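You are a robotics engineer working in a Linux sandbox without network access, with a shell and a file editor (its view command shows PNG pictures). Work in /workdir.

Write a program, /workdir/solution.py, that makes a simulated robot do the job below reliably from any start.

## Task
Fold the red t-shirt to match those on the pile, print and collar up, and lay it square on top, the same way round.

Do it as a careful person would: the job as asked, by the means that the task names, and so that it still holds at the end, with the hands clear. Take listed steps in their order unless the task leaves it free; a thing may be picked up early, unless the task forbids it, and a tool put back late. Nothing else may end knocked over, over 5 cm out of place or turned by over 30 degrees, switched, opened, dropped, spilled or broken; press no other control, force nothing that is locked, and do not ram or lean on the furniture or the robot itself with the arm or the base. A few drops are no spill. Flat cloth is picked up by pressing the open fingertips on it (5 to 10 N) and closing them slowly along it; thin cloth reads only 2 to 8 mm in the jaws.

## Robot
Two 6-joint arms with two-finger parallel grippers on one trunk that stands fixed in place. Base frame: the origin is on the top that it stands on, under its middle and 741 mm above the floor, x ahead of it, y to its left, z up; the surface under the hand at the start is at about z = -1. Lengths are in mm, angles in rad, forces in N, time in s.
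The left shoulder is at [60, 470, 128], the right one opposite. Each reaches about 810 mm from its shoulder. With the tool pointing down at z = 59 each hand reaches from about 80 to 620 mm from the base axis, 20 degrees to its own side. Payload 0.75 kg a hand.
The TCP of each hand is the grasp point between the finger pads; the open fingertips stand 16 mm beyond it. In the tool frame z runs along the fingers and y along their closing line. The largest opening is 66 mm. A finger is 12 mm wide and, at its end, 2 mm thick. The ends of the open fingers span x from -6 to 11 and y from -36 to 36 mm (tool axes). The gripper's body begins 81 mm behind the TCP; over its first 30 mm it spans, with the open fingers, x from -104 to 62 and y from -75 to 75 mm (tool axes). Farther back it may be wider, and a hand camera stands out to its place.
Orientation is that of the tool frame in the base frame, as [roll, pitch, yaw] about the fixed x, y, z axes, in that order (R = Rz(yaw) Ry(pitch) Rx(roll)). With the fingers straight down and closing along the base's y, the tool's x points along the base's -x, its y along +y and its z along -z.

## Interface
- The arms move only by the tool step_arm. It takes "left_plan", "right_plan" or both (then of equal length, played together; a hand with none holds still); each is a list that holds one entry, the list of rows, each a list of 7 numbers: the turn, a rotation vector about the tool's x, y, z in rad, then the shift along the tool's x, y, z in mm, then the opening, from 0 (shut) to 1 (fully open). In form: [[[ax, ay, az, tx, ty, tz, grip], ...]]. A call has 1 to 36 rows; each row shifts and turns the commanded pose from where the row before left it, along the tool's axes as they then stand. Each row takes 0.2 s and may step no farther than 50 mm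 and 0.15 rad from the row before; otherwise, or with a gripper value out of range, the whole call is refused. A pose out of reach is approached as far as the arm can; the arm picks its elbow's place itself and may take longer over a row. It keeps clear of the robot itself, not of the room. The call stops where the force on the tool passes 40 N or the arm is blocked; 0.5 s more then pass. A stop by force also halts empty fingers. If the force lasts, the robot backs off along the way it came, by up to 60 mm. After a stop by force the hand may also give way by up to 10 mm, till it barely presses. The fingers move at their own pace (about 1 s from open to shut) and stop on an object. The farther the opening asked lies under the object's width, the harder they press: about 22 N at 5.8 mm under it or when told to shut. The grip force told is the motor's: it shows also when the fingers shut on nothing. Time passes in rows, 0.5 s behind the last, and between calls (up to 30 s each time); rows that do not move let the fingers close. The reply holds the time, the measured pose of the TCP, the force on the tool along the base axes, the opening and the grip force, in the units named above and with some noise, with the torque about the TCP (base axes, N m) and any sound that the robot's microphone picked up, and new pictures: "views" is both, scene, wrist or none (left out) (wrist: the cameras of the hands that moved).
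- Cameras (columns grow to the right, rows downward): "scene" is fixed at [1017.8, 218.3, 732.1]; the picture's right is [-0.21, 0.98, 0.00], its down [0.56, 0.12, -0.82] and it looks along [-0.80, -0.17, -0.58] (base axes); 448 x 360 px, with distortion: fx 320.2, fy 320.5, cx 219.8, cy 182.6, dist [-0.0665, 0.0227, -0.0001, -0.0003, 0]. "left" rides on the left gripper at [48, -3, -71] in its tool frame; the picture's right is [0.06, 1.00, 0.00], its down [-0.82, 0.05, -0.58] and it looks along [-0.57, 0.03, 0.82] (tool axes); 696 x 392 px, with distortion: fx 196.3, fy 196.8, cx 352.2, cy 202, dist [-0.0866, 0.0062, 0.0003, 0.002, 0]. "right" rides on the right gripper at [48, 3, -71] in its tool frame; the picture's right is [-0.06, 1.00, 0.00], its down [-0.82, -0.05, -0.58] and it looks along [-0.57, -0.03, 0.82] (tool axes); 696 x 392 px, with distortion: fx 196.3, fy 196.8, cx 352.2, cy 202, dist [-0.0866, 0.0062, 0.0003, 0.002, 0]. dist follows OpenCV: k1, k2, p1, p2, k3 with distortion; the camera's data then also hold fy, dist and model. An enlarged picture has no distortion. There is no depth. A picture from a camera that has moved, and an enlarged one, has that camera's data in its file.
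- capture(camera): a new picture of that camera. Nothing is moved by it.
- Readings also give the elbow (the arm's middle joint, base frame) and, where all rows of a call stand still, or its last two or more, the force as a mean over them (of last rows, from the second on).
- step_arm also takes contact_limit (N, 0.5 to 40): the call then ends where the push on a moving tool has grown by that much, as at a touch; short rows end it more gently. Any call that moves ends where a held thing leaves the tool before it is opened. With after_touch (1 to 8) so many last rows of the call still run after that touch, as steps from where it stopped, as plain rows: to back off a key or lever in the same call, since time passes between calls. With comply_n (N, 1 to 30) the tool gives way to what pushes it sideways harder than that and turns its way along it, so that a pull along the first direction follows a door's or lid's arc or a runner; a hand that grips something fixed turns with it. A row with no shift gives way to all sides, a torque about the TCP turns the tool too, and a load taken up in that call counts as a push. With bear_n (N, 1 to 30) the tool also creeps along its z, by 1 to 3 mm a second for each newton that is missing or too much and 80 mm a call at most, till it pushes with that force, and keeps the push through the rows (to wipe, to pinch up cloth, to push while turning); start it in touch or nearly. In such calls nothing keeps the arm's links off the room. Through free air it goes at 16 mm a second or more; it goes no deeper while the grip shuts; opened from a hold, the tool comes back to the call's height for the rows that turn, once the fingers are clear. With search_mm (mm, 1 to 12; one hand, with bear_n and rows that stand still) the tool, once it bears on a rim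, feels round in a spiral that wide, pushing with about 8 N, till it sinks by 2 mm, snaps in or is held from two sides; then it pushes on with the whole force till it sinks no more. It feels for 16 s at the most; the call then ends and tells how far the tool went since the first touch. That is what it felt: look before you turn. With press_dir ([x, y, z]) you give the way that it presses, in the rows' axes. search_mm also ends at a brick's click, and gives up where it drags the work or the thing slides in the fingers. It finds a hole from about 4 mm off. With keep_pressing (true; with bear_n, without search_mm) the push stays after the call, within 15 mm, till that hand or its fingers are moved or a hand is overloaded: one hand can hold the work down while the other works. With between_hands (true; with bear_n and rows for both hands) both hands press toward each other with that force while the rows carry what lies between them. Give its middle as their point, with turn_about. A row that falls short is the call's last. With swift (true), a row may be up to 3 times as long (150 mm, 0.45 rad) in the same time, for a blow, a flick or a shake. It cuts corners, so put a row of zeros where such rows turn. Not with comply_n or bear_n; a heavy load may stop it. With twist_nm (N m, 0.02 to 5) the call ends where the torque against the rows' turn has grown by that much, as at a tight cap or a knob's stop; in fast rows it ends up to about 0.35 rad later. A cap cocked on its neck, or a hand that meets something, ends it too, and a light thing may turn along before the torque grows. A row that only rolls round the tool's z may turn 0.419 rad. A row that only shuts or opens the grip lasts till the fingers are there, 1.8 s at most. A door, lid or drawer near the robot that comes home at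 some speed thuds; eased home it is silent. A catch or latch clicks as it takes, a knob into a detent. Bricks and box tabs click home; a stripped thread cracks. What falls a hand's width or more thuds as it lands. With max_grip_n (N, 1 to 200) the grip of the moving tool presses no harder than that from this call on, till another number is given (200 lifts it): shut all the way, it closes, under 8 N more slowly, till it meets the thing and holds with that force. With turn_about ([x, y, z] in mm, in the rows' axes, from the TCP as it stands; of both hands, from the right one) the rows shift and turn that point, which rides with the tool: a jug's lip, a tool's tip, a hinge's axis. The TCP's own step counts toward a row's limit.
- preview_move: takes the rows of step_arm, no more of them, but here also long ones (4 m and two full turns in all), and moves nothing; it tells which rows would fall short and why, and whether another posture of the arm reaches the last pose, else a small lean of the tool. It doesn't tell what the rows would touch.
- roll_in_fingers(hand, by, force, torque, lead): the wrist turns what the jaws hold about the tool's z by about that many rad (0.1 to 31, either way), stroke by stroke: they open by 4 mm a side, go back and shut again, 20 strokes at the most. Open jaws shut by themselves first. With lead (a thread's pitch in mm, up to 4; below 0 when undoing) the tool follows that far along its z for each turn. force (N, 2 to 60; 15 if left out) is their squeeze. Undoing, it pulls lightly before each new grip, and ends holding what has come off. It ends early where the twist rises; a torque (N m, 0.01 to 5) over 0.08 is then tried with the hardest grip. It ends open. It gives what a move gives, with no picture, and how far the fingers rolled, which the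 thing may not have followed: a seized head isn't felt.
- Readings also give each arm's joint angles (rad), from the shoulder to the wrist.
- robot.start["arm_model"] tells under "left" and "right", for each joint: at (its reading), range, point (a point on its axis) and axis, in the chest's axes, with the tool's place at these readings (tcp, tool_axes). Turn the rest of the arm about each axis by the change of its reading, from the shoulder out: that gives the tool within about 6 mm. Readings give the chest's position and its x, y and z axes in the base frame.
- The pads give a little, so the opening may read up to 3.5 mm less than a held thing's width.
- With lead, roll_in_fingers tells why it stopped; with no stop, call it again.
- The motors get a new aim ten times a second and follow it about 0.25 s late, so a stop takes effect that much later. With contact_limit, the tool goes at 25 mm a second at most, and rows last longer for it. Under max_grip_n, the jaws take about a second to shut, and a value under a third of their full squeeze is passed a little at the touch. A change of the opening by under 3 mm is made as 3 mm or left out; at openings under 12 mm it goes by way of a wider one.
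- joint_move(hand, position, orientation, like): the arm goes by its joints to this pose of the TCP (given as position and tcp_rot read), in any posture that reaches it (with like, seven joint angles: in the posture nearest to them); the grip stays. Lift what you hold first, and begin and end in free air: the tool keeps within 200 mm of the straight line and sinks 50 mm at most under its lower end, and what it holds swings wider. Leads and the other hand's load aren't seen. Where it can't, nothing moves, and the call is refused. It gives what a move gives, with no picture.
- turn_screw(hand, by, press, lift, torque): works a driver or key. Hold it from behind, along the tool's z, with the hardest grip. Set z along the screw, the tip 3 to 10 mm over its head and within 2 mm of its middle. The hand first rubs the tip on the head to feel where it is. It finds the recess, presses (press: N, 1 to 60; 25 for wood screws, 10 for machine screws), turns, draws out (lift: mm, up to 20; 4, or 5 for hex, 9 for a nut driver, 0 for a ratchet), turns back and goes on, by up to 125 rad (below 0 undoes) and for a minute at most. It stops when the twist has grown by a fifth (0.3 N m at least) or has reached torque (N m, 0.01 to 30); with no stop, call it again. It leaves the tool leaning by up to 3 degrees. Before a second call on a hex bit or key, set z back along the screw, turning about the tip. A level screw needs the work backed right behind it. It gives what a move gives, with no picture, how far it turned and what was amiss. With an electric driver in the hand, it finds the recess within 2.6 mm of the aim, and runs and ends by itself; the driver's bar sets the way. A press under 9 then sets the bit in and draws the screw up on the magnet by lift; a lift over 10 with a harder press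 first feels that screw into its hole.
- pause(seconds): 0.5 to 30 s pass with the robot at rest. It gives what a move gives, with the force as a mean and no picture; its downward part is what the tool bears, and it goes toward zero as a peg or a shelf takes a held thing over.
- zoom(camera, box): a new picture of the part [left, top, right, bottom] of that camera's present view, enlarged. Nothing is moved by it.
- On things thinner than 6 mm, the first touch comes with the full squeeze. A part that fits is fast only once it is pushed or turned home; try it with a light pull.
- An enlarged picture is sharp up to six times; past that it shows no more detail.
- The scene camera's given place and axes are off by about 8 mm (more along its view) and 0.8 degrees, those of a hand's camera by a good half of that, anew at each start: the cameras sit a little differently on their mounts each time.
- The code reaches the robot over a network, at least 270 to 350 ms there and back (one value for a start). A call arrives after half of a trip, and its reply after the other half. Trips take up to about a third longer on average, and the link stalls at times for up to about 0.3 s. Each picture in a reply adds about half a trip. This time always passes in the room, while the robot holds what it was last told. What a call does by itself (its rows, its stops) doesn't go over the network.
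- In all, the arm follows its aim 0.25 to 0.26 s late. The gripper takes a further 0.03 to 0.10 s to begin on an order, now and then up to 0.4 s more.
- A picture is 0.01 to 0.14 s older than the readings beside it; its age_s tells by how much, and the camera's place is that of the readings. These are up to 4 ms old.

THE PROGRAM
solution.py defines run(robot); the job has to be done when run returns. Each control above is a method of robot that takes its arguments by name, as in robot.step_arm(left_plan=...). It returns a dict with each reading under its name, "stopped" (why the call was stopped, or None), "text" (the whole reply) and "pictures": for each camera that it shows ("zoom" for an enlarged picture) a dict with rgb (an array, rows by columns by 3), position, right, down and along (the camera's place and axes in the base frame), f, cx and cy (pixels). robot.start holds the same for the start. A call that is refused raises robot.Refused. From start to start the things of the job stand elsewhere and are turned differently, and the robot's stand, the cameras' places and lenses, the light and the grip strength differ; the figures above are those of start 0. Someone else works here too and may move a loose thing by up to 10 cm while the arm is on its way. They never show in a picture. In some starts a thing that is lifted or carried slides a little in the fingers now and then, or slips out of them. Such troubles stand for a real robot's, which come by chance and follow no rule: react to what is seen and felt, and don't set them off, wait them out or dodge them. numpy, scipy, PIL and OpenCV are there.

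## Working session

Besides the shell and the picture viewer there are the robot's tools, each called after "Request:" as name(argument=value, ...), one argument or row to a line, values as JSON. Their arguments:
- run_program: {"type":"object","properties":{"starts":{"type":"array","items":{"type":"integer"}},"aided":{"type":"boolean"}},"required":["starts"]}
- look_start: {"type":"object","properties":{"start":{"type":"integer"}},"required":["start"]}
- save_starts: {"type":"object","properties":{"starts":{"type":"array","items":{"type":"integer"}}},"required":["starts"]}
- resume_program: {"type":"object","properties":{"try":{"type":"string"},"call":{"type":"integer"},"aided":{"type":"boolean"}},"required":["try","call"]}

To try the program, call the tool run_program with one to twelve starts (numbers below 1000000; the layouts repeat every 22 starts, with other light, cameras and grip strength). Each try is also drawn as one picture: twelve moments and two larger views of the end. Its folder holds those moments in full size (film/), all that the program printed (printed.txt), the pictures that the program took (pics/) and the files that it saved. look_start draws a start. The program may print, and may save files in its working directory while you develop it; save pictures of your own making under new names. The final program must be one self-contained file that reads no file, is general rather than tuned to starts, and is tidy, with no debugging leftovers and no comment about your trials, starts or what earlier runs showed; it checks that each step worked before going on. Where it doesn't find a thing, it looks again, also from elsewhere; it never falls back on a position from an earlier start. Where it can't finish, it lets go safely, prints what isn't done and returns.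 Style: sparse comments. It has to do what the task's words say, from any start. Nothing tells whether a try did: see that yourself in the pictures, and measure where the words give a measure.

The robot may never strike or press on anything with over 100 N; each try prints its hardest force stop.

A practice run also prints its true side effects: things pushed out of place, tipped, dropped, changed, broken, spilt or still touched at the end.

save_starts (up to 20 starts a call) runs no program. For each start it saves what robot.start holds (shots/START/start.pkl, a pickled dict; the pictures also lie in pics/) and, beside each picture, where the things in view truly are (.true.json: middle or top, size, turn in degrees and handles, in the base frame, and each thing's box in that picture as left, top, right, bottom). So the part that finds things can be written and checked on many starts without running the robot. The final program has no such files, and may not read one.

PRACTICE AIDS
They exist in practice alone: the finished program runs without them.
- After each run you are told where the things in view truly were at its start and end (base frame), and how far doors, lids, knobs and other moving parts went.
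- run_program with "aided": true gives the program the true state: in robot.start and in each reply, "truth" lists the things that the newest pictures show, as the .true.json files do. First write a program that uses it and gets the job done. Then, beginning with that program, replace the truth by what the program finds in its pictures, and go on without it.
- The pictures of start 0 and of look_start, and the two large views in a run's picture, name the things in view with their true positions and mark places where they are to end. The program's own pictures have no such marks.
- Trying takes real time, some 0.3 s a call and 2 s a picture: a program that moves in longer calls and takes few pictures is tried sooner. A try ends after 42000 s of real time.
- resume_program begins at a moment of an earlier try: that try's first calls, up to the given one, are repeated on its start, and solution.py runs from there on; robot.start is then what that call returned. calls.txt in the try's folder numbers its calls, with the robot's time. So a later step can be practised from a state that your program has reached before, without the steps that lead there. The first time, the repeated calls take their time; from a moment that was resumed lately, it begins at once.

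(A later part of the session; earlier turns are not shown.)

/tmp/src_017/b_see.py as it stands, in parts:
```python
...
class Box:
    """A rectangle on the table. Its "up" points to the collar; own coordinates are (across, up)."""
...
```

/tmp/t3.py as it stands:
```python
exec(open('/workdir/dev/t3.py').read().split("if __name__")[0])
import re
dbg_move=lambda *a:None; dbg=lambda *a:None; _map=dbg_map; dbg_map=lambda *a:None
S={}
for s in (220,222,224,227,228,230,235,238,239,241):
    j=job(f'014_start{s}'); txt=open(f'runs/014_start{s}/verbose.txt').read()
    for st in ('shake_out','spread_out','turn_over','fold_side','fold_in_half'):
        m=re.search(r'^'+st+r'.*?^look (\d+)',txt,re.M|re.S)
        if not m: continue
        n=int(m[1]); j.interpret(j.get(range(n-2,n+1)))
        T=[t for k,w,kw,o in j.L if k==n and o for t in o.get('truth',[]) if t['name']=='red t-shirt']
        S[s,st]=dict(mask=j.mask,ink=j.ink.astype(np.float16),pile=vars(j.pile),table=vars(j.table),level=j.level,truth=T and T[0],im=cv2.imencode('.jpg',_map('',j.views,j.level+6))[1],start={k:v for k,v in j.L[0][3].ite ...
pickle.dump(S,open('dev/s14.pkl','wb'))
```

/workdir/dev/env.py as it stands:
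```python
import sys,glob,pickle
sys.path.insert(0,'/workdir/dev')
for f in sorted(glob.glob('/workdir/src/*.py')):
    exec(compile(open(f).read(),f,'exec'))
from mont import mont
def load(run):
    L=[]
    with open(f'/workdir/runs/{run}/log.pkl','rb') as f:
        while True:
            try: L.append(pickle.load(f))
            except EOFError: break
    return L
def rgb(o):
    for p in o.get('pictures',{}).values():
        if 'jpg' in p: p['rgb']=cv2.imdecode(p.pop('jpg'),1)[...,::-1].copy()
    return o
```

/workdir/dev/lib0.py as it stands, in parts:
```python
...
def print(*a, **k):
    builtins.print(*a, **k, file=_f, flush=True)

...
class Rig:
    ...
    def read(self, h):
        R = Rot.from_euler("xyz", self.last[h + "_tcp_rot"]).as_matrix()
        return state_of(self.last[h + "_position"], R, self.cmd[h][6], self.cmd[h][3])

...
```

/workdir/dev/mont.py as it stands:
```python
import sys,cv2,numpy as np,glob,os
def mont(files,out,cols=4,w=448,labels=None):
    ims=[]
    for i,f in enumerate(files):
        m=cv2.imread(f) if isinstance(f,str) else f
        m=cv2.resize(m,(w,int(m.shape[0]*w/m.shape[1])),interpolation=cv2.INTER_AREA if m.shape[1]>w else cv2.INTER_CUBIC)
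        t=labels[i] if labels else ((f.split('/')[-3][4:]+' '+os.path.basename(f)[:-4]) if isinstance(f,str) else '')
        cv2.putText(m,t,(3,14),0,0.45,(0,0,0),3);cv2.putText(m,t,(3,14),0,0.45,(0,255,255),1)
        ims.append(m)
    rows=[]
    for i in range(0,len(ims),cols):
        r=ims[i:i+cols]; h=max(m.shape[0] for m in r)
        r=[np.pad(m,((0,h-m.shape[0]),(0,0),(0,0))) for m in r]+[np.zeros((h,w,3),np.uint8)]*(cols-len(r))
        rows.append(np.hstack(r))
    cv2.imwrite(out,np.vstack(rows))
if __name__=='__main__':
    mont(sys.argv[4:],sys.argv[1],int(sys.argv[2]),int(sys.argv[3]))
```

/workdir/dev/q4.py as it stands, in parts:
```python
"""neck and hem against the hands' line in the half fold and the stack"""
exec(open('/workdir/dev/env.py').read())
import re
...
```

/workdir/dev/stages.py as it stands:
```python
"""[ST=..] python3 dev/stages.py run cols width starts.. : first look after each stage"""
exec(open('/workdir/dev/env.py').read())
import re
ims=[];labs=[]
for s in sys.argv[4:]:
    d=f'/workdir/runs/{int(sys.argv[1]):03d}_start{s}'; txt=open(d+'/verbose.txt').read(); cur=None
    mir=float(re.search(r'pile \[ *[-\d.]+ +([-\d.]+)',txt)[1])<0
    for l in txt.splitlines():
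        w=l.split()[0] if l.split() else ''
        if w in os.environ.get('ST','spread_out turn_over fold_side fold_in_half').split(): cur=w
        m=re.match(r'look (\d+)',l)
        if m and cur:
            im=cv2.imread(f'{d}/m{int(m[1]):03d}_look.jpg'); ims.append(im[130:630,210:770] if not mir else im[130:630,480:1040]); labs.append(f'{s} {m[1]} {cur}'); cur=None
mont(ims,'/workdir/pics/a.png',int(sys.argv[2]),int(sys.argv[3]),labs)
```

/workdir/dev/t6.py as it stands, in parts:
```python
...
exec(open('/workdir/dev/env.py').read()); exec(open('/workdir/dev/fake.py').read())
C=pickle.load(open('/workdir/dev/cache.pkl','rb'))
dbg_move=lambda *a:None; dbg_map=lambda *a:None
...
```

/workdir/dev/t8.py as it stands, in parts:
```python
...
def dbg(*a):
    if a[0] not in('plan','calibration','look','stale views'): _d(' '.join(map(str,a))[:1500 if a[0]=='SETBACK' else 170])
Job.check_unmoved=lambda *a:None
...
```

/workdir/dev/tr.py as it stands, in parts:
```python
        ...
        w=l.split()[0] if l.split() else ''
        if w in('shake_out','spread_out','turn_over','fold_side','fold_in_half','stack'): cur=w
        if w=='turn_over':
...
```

View /workdir/pics/a.png

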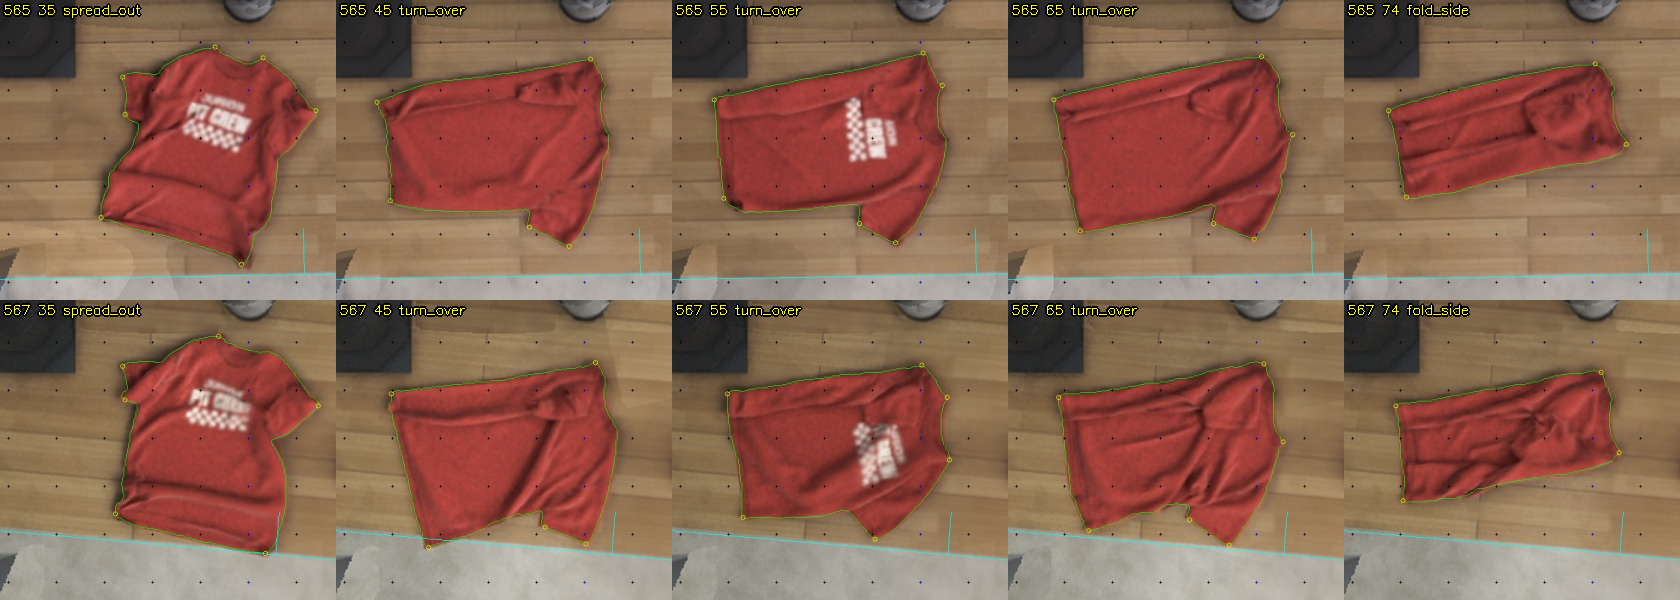

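```bash
cd /workdir && python3 - <<'EOF'
exec(open('/workdir/dev/env.py').read())
import collections
T=collections.defaultdict(dict)
def edge(d):
    b=Box(d['centre'],d['angle'],d['width'],d['length']); return (round(b.centre@b.up+b.length/2),round(np.degrees(b.angle)))
for k,c in pickle.load(open('dev/cache.pkl','rb')).items(): T[int(k)%22][int(k)]=edge(c['table'])+(tuple(c['pile']['centre'].round().astype(int).tolist()),)
for d in sorted(glob.glob('runs/01[2-7]*')):
    s=int(d.split('start')[1])
    with open(d+'/log.pkl','rb') as f:
        for i in range(16):
            try: l=pickle.load(f)
            except EOFError: break
            if l[1]=='calibration' and len(l[2])>2: T[s%22].setdefault(s,edge(l[2][2]))
for k in sorted(T): print(k,T[k])
EOF
ls shots | tr '\n' ' '; grep "^turn_over" runs/017_*/verbose.txt | awk '{print $1,$3,$4,$5,$6,$7,$8}' | cut -c15-70 | sort -u -k1,1
```

```text
0 {110: (600, -1, (289, 250)), 220: (600, -1), 330: (600, -1), 440: (600, -1)}
1 {111: (730, 6, (267, -225)), 221: (725, 5), 331: (525, 5), 441: (525, 5)}
2 {222: (550, -6), 552: (550, -6)}
3 {113: (600, -1, (394, 347)), 333: (600, -1), 443: (600, -1)}
4 {114: (510, 6, (318, 112)), 224: (510, 6), 334: (510, 6), 444: (510, 6)}
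5 {5: (520, 3, (261, 221)), 555: (520, 3)}
6 {116: (510, 1, (192, 261)), 336: (560, 1), 446: (510, 1)}
7 {117: (565, -2, (355, 222)), 227: (515, -2), 337: (515, -2), 447: (515, -2)}
8 {228: (520, -6), 558: (520, -6)}
9 {119: (675, 1, (212, -262)), 339: (675, 1), 449: (675, 1), 559: (675, 1)}
10 {230: (575, 1), 560: (425, 1)}
11 {121: (570, 4, (322, 454)), 341: (520, 4), 451: (570, 4)}
12 {122: (595, 0, (352, 446)), 342: (595, 0), 452: (595, 0)}
13 {123: (720, -5, (199, -198)), 453: (680, -4), 563: (675, -5)}
14 {14: (490, 1, (225, 198)), 344: (485, 1), 564: (490, 1)}
15 {235: (585, 2), 565: (585, 1)}
16 {16: (555, -1, (351, 289)), 346: (555, -2), 566: (555, -1)}
17 {61: (530, -5, (334, 327)), 347: (535, -5), 567: (535, -5)}
18 {128: (555, 2, (295, 276)), 238: (550, 3), 458: (550, 3)}
19 {129: (510, 3, (276, 197)), 239: (510, 3), 569: (510, 3)}
20 {240: (560, 3), 460: (560, 3)}
21 {241: (560, 1), 571: (565, 1)}
0 1 10 11 12 13 14 15 16 17 18 19 2 20 21 22 23 24 25 3 4 44 45 5 6 7 8 9 552/verbose.txt:turn_over [ 240. -412.5] 102.0 54 55
555/verbose.txt:turn_over [ 240. -412.5] 102.0 52 55
558/verbose.txt:turn_over [ 210. -405.] 98.0 66 55
559/verbose.txt:turn_over [240. 412.5] -102.0 52 55 408
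560/verbose.txt:turn_over [ 210. -405.] 102.0 248 55
563/verbose.txt:turn_over [240. 412.5] -102.0 50 -20 383
564/verbose.txt:turn_over [ 225. -412.5] 102.0 67 55
565/verbose.txt:turn_over [ 240. -420.] 102.0 61 55
566/verbose.txt:turn_over [ 240. -412.5] 102.0 50 55
567/verbose.txt:turn_over [ 225. -405.] 98.0 57 55
569/verbose.txt:turn_over [ 240. -412.5] 102.0 49 55
571/verbose.txt:turn_over [ 240. -412.5] 102.0 50 55
```

Request:
save_starts(
  starts=[1100,1101,1102,1103,1104,1105,1106,1107,1108,1109,1110,1111,1112,1113,1114,1115,1116,1117,1118,1119],
)

```text
shots/1100: start.pkl, pics/000_scene.true.json, pics/000_right.true.json, pics/000_left.true.json
shots/1101: start.pkl, pics/000_scene.true.json, pics/000_right.true.json, pics/000_left.true.json
shots/1102: start.pkl, pics/000_scene.true.json, pics/000_right.true.json, pics/000_left.true.json
shots/1103: start.pkl, pics/000_scene.true.json, pics/000_right.true.json, pics/000_left.true.json
shots/1104: start.pkl, pics/000_scene.true.json, pics/000_right.true.json, pics/000_left.true.json
shots/1105: start.pkl, pics/000_scene.true.json, pics/000_right.true.json, pics/000_left.true.json
shots/1106: start.pkl, pics/000_scene.true.json, pics/000_right.true.json, pics/000_left.true.json
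shots/1107: start.pkl, pics/000_scene.true.json, pics/000_right.true.json, pics/000_left.true.json
shots/1108: start.pkl, pics/000_scene.true.json, pics/000_right.true.json, pics/000_left.true.json
shots/1109: start.pkl, pics/000_scene.true.json, pics/000_right.true.json, pics/000_left.true.json
shots/1110: start.pkl, pics/000_scene.true.json, pics/000_right.true.json, pics/000_left.true.json
shots/1111: start.pkl, pics/000_scene.true.json, pics/000_right.true.json, pics/000_left.true.json
shots/1112: start.pkl, pics/000_scene.true.json, pics/000_right.true.json, pics/000_left.true.json
shots/1113: start.pkl, pics/000_scene.true.json, pics/000_right.true.json, pics/000_left.true.json
shots/1114: start.pkl, pics/000_scene.true.json, pics/000_right.true.json, pics/000_left.true.json
shots/1115: start.pkl, pics/000_scene.true.json, pics/000_right.true.json, pics/000_left.true.json
shots/1116: start.pkl, pics/000_scene.true.json, pics/000_right.true.json, pics/000_left.true.json
shots/1117: start.pkl, pics/000_scene.true.json, pics/000_right.true.json, pics/000_left.true.json
shots/1118: start.pkl, pics/000_scene.true.json, pics/000_right.true.json, pics/000_left.true.json
shots/1119: start.pkl, pics/000_scene.true.json, pics/000_right.true.json, pics/000_left.true.json
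```

```bash
cd /workdir; ls shots/1100 shots/1100/pics; cat shots/1100/pics/*scene.true.json | tr -d ' \n' | cut -c1-700
```

```text
shots/1100:
pics
start.pkl

shots/1100/pics:
000_left.json
000_left.png
000_left.true.json
000_right.json
000_right.png
000_right.true.json
000_scene.json
000_scene.png
000_scene.true.json
{"time_s":0.0,"things":[{"name":"redt-shirt","centre":[428.0,-251.0,26.0],"corners":[[515.0,-352.0,11.0],[445.0,-146.0,9.0],[317.0,-208.0,2.0],[421.0,-351.0,5.0]],"top_z":84.0,"own_corners":[[504.0,-277.0,-2.0],[441.0,-223.0,1.0],[446.0,-167.0,-3.0],[477.0,-344.0,-3.0]],"lies_open":0.18,"neck":[331.0,-220.0,5.0],"box":[135,239,208,325]},{"name":"foldedredt-shirt","centre":[290.0,248.0,27.0],"size":[215.0,244.0,21.0],"yaw":80.0,"tilt":0,"foot_top_z":[17.0,38.0],"box":[227,132,313,191]},{"name":"foldedredt-shirt","centre":[281.0,252.0,6.0],"size":[215.0,244.0,21.0],"yaw":77.0,"tilt":0,"foot_top_z":[-5.0,18.0],"box":[225,151,308,195]}]}
```

Request:
save_starts(
  starts=[1120,1121,1123,1124,1125,1126,1128,1129,1130,1131,1132,1133,1134,1135,1137,1139,1142,1143,1154,1176],
)

```text
shots/1120: start.pkl, pics/000_scene.true.json, pics/000_right.true.json, pics/000_left.true.json
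shots/1121: start.pkl, pics/000_scene.true.json, pics/000_right.true.json, pics/000_left.true.json
shots/1123: start.pkl, pics/000_scene.true.json, pics/000_right.true.json, pics/000_left.true.json
shots/1124: start.pkl, pics/000_scene.true.json, pics/000_right.true.json, pics/000_left.true.json
shots/1125: start.pkl, pics/000_scene.true.json, pics/000_right.true.json, pics/000_left.true.json
shots/1126: start.pkl, pics/000_scene.true.json, pics/000_right.true.json, pics/000_left.true.json
shots/1128: start.pkl, pics/000_scene.true.json, pics/000_right.true.json, pics/000_left.true.json
shots/1129: start.pkl, pics/000_scene.true.json, pics/000_right.true.json, pics/000_left.true.json
shots/1130: start.pkl, pics/000_scene.true.json, pics/000_right.true.json, pics/000_left.true.json
shots/1131: start.pkl, pics/000_scene.true.json, pics/000_right.true.json, pics/000_left.true.json
shots/1132: start.pkl, pics/000_scene.true.json, pics/000_right.true.json, pics/000_left.true.json
shots/1133: start.pkl, pics/000_scene.true.json, pics/000_right.true.json, pics/000_left.true.json
shots/1134: start.pkl, pics/000_scene.true.json, pics/000_right.true.json, pics/000_left.true.json
shots/1135: start.pkl, pics/000_scene.true.json, pics/000_right.true.json, pics/000_left.true.json
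shots/1137: start.pkl, pics/000_scene.true.json, pics/000_right.true.json, pics/000_left.true.json
shots/1139: start.pkl, pics/000_scene.true.json, pics/000_right.true.json, pics/000_left.true.json
shots/1142: start.pkl, pics/000_scene.true.json, pics/000_right.true.json, pics/000_left.true.json
shots/1143: start.pkl, pics/000_scene.true.json, pics/000_right.true.json, pics/000_left.true.json
shots/1154: start.pkl, pics/000_scene.true.json, pics/000_right.true.json, pics/000_left.true.json
shots/1176: start.pkl, pics/000_scene.true.json, pics/000_right.true.json, pics/000_left.true.json
```

Request:
save_starts(
  starts=[1145,1146,1147,1149,1150,1151,1152,1153,1155,1156,1157,1158,1159,1163,1164,1165,1198,1220,1242,1264],
)

```text
shots/1145: start.pkl, pics/000_scene.true.json, pics/000_right.true.json, pics/000_left.true.json
shots/1146: start.pkl, pics/000_scene.true.json, pics/000_right.true.json, pics/000_left.true.json
shots/1147: start.pkl, pics/000_scene.true.json, pics/000_right.true.json, pics/000_left.true.json
shots/1149: start.pkl, pics/000_scene.true.json, pics/000_right.true.json, pics/000_left.true.json
shots/1150: start.pkl, pics/000_scene.true.json, pics/000_right.true.json, pics/000_left.true.json
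shots/1151: start.pkl, pics/000_scene.true.json, pics/000_right.true.json, pics/000_left.true.json
shots/1152: start.pkl, pics/000_scene.true.json, pics/000_right.true.json, pics/000_left.true.json
shots/1153: start.pkl, pics/000_scene.true.json, pics/000_right.true.json, pics/000_left.true.json
shots/1155: start.pkl, pics/000_scene.true.json, pics/000_right.true.json, pics/000_left.true.json
shots/1156: start.pkl, pics/000_scene.true.json, pics/000_right.true.json, pics/000_left.true.json
shots/1157: start.pkl, pics/000_scene.true.json, pics/000_right.true.json, pics/000_left.true.json
shots/1158: start.pkl, pics/000_scene.true.json, pics/000_right.true.json, pics/000_left.true.json
shots/1159: start.pkl, pics/000_scene.true.json, pics/000_right.true.json, pics/000_left.true.json
shots/1163: start.pkl, pics/000_scene.true.json, pics/000_right.true.json, pics/000_left.true.json
shots/1164: start.pkl, pics/000_scene.true.json, pics/000_right.true.json, pics/000_left.true.json
shots/1165: start.pkl, pics/000_scene.true.json, pics/000_right.true.json, pics/000_left.true.json
shots/1198: start.pkl, pics/000_scene.true.json, pics/000_right.true.json, pics/000_left.true.json
shots/1220: start.pkl, pics/000_scene.true.json, pics/000_right.true.json, pics/000_left.true.json
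shots/1242: start.pkl, pics/000_scene.true.json, pics/000_right.true.json, pics/000_left.true.json
shots/1264: start.pkl, pics/000_scene.true.json, pics/000_right.true.json, pics/000_left.true.json
```

```bash
cd /workdir && cat > dev/stands.py <<'EOF'
import json,glob,collections,pickle,numpy as np
T=collections.defaultdict(lambda:collections.defaultdict(list))
def add(s,things):
    P=[t for t in things if 'fold' in t['name']]; S=[t for t in things if t['name']=='red t-shirt']
    if not P or not S: return
    p=max(P,key=lambda t:t['centre'][2]); v=np.array(p['centre'][:2]+S[0]['centre'][:2])
    for k in T[s%22]:
        if abs(np.array(k)-v).max()<22: break
    else: k=tuple(map(int,v))
    if s not in T[s%22][k]: T[s%22][k].append(s)
for f in glob.glob('shots/*/pics/000_scene.true.json'): add(int(f.split('/')[1]),json.load(open(f))['things'])
for d in glob.glob('runs/*/log.pkl'):
    try: add(int(d.split('start')[1].split('/')[0]),pickle.load(open(d,'rb'))[3]['truth'])
    except Exception as e: pass
for k in sorted(T): print(k,*[f'{p}x{len(v)}:{max(v)}'.replace(' ','') for p,v in T[k].items()])
EOF
python3 dev/stands.py
```

```text
0 (290,248,428,-251)x8:1100
1 (181,214,323,-238)x7:1145 (271,-225,130,227)x3:1101
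2 (367,448,293,-13)x7:1146
3 (402,345,319,-258)x8:1147
4 (347,366,389,-29)x2:1126 (322,112,364,-283)x5:444
5 (262,222,278,-218)x4:1149
6 (192,259,302,-158)x5:1150 (243,210,352,-207)x2:336
7 (306,176,287,-250)x7:1151 (357,224,339,-201)x1:117
8 (367,366,250,-8)x6:1152
9 (219,-259,117,153)x8:1153
10 (311,380,341,15)x8:1264 (163,228,193,-137)x3:1176
11 (288,246,294,-264)x5:1155 (325,448,331,-61)x2:451
12 (352,441,349,-24)x5:1156 (349,141,345,-324)x2:342
13 (155,-247,127,137)x5:1157 (209,-202,181,182)x2:1113
14 (230,196,228,-171)x5:1158
15 (395,464,323,-111)x6:1159
16 (349,290,402,-169)x4:1116
17 (337,330,269,-83)x6:1139
18 (294,278,410,-240)x5:1118
19 (285,202,260,-254)x6:1163
20 (272,302,294,-167)x6:1164
21 (314,346,387,-104)x6:1165
```

```bash
cd /workdir && python3 dev/q3.py 17 552 555 558 563 564 565 566 567 569 571 && sed -i 's/mont(ims,.\/workdir\/pics\/a.png.,4,400,labs)/mont(ims,"\/workdir\/pics\/a.png",5,330,labs)/' dev/q3.py; grep "^held" runs/017_*/verbose.txt | sed 's/array//g; s/\.[0-9]*//g' | cut -c15-90
```

```text
552 my pile [1,-1] -3 moved [0,0] 0 top [4,4] -2 214 205 true [4,7]
555 my pile [-1,3] -1 moved [0,0] 0 top [1,-3] 2 209 204 true [5,-4]
558 my pile [1,-3] -2 moved [-1,1] 0 top [5,-4] 5 215 226 true [4,-3]
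563 my pile [3,1] -5 moved [0,0] 0 top [6,-1] -6 214 230 true [5,-2]
564 my pile [2,7] 0 moved [0,0] 1 top [6,6] 5 215 219 true [3,6]
565 my pile [5,-2] -1 moved [0,0] 0 top [12,-5] 4 218 205 true [12,7]
566 my pile [0,0] -2 moved [-1,2] 0 top [1,-6] 2 207 223 true [-3,2]
567 my pile [-2,-2] -2 moved [0,0] 0 top [-1,-2] 0 222 217 true [7,4]
569 my pile [4,0] -2 moved [0,0] 0 top [5,4] -3 212 205 true [-7,11]
571 my pile [4,0] -2 moved [-1,1] 0 top [2,-1] 1 218 198 true [-2,-4]
552/verbosetxt:held {'left': ([81,  2]), 'right': ([-83,   0])}
555/verbosetxt:held {'left': ([77,  0]), 'right': ([-82,   1])}
558/verbosetxt:held {'left': ([79,  0 ]), 'right': ([-81,   0])}
559/verbosetxt:held {'left': ([-84,   1]), 'right': ([87, -3 ])}
563/verbosetxt:held {'left': ([-80,  -0]), 'right': ([85,  0])}
564/verbosetxt:held {'left': ([79, -1]), 'right': ([-81 ,  -0])}
565/verbosetxt:held {'left': ([85, -0]), 'right': ([-85,  -0])}
566/verbosetxt:held {'left': ([76, -0]), 'right': ([-78,   2])}
567/verbosetxt:held {'left': ([85,  0]), 'right': ([-82,  -2])}
569/verbosetxt:held {'left': ([80, -0]), 'right': ([-79,  -0])}
571/verbosetxt:held {'left': ([85, -1]), 'right': ([-85,   0 ])}
```

View /workdir/pics/a.png

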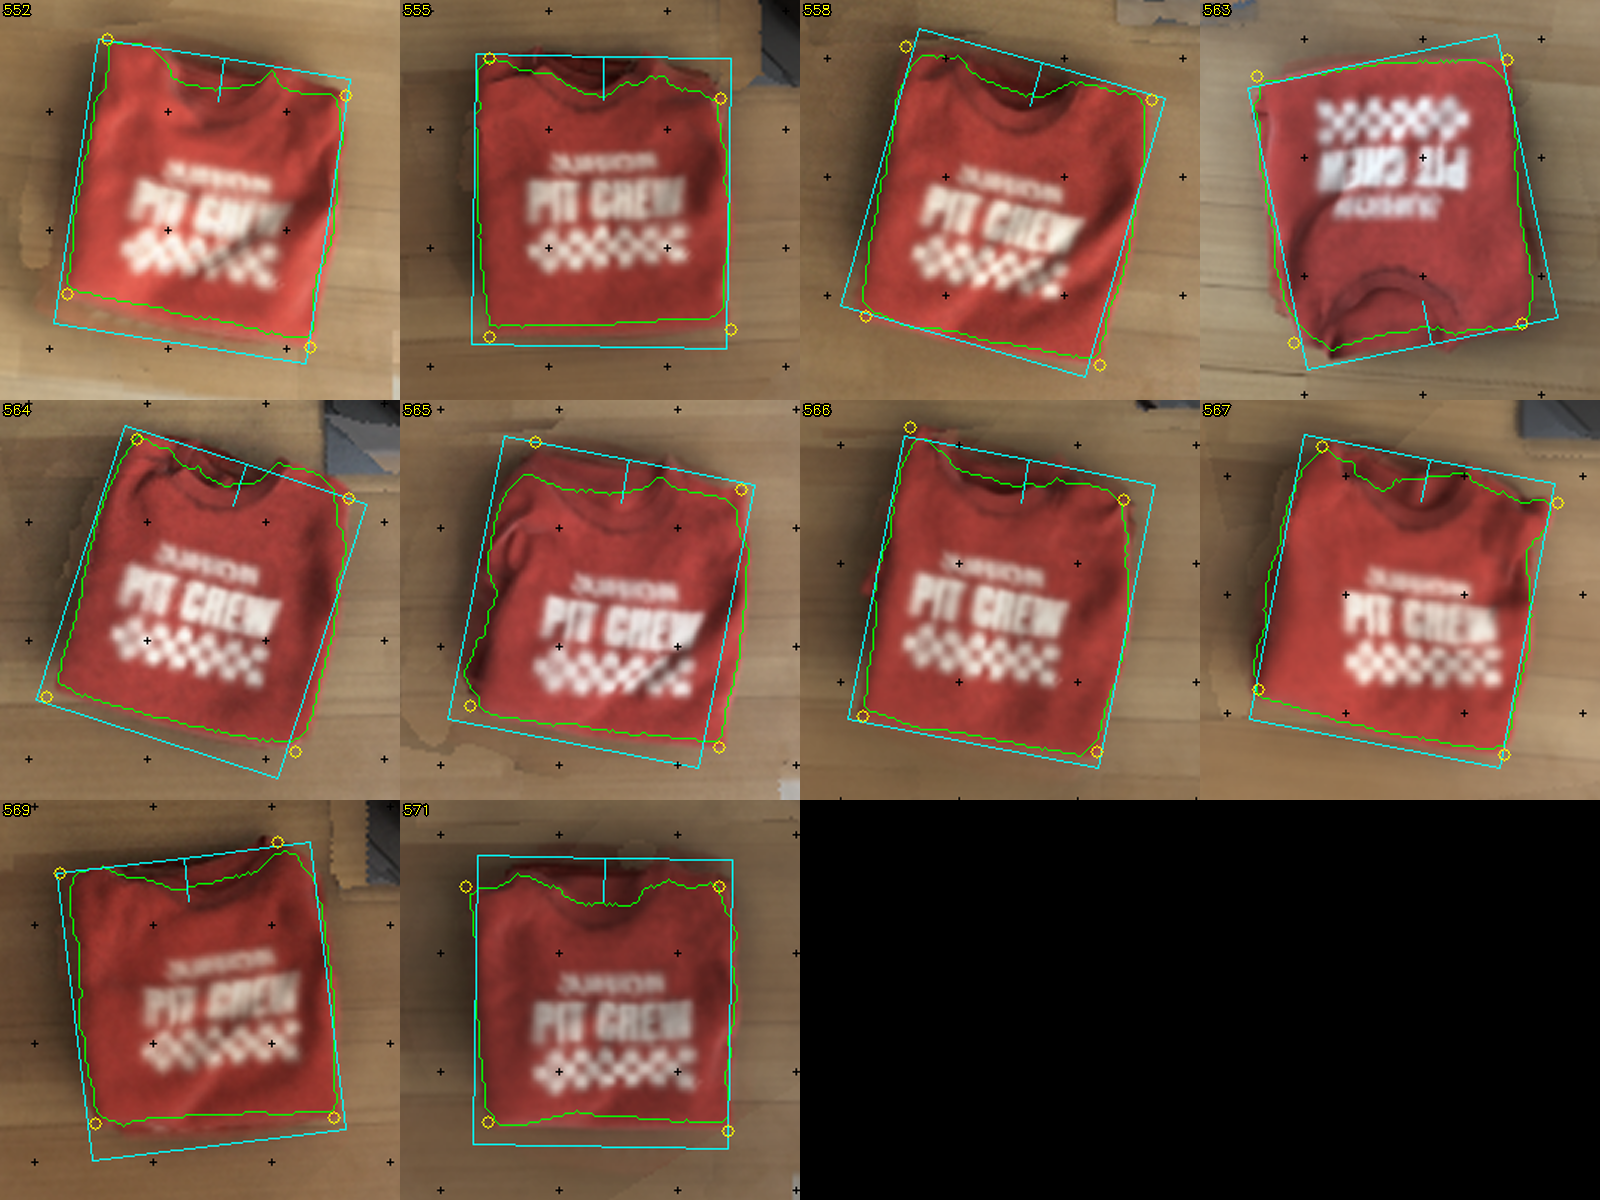

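```bash
cd /workdir && ST="turn_over fold_side" python3 dev/tr.py 17 552 555 558 563 564 566 569 571 | cut -c1-110 | paste -s | sed 's/==/\n/g' | sed 's/\t/ /g;s/turn_over/T/g;s/fold_side/\n     S/g'; ST="turn_over fold_side" python3 dev/stages.py 17 4 420 552 555 558 564 569 571
```

```text
 552 45 T [-242,-26,2] [-30,2,10] [-118,364,8] [-354,340,2] [-99,437,2] top 28 54 
     S [-135,-13,20] [-47,1,10] [-134,358,12] [-61,360,30] [-118,438,2] top 32 
 555 54 T [-243,-12,2] [-47,5,16] [-115,377,14] [-337,352,16] [-93,451,2] top 34 63 
     S [-156,-5,18] [-67,3,16] [-130,370,12] [-55,357,26] [-112,448,2] top 38 
 558 45 T [-262,-7,6] [-30,0,18] [-107,376,14] [-359,363,4] [-93,454,2] top 34 54 
     S [-133,-3,16] [-47,-5,18] [-118,367,14] [-55,372,36] [-107,448,2] top 36 
 563 53 T [-248,-6,2] [-32,10,14] [-98,378,20] [-315,325,2] [-123,458,4] top 26 72 
     S [-43,13,8] [-127,8,18] [-55,340,20] [-109,382,6] [-110,461,4] top 40 
 564 54 T [-254,-4,2] [-32,7,20] [-117,366,14] [-349,358,4] [-95,461,2] top 34 63 
     S [-121,7,22] [-52,2,22] [-132,355,12] [-66,365,32] [-113,454,2] top 42 
 566 45 T [-242,-4,2] [-21,24,14] [-86,403,8] [-347,359,6] [-91,467,2] top 42 54 
     S [-109,4,18] [-45,19,14] [-98,399,6] [-40,370,38] [-102,462,2] top 50 
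 569 54 T [-263,-1,2] [-31,-2,18] [-128,359,12] [-325,376,12] [-66,450,2] top 42 63 
     S [-138,3,14] [-51,-3,16] [-143,350,8] [-67,381,16] [-93,448,2] top 42 
 571 45 T [-239,-11,2] [-37,5,18] [-113,372,20] [-329,336,8] [-97,446,2] top 36 54 
     S [-137,-5,16] [-61,1,18] [-122,366,18] [-72,358,26] [-106,441,2] top 38
```

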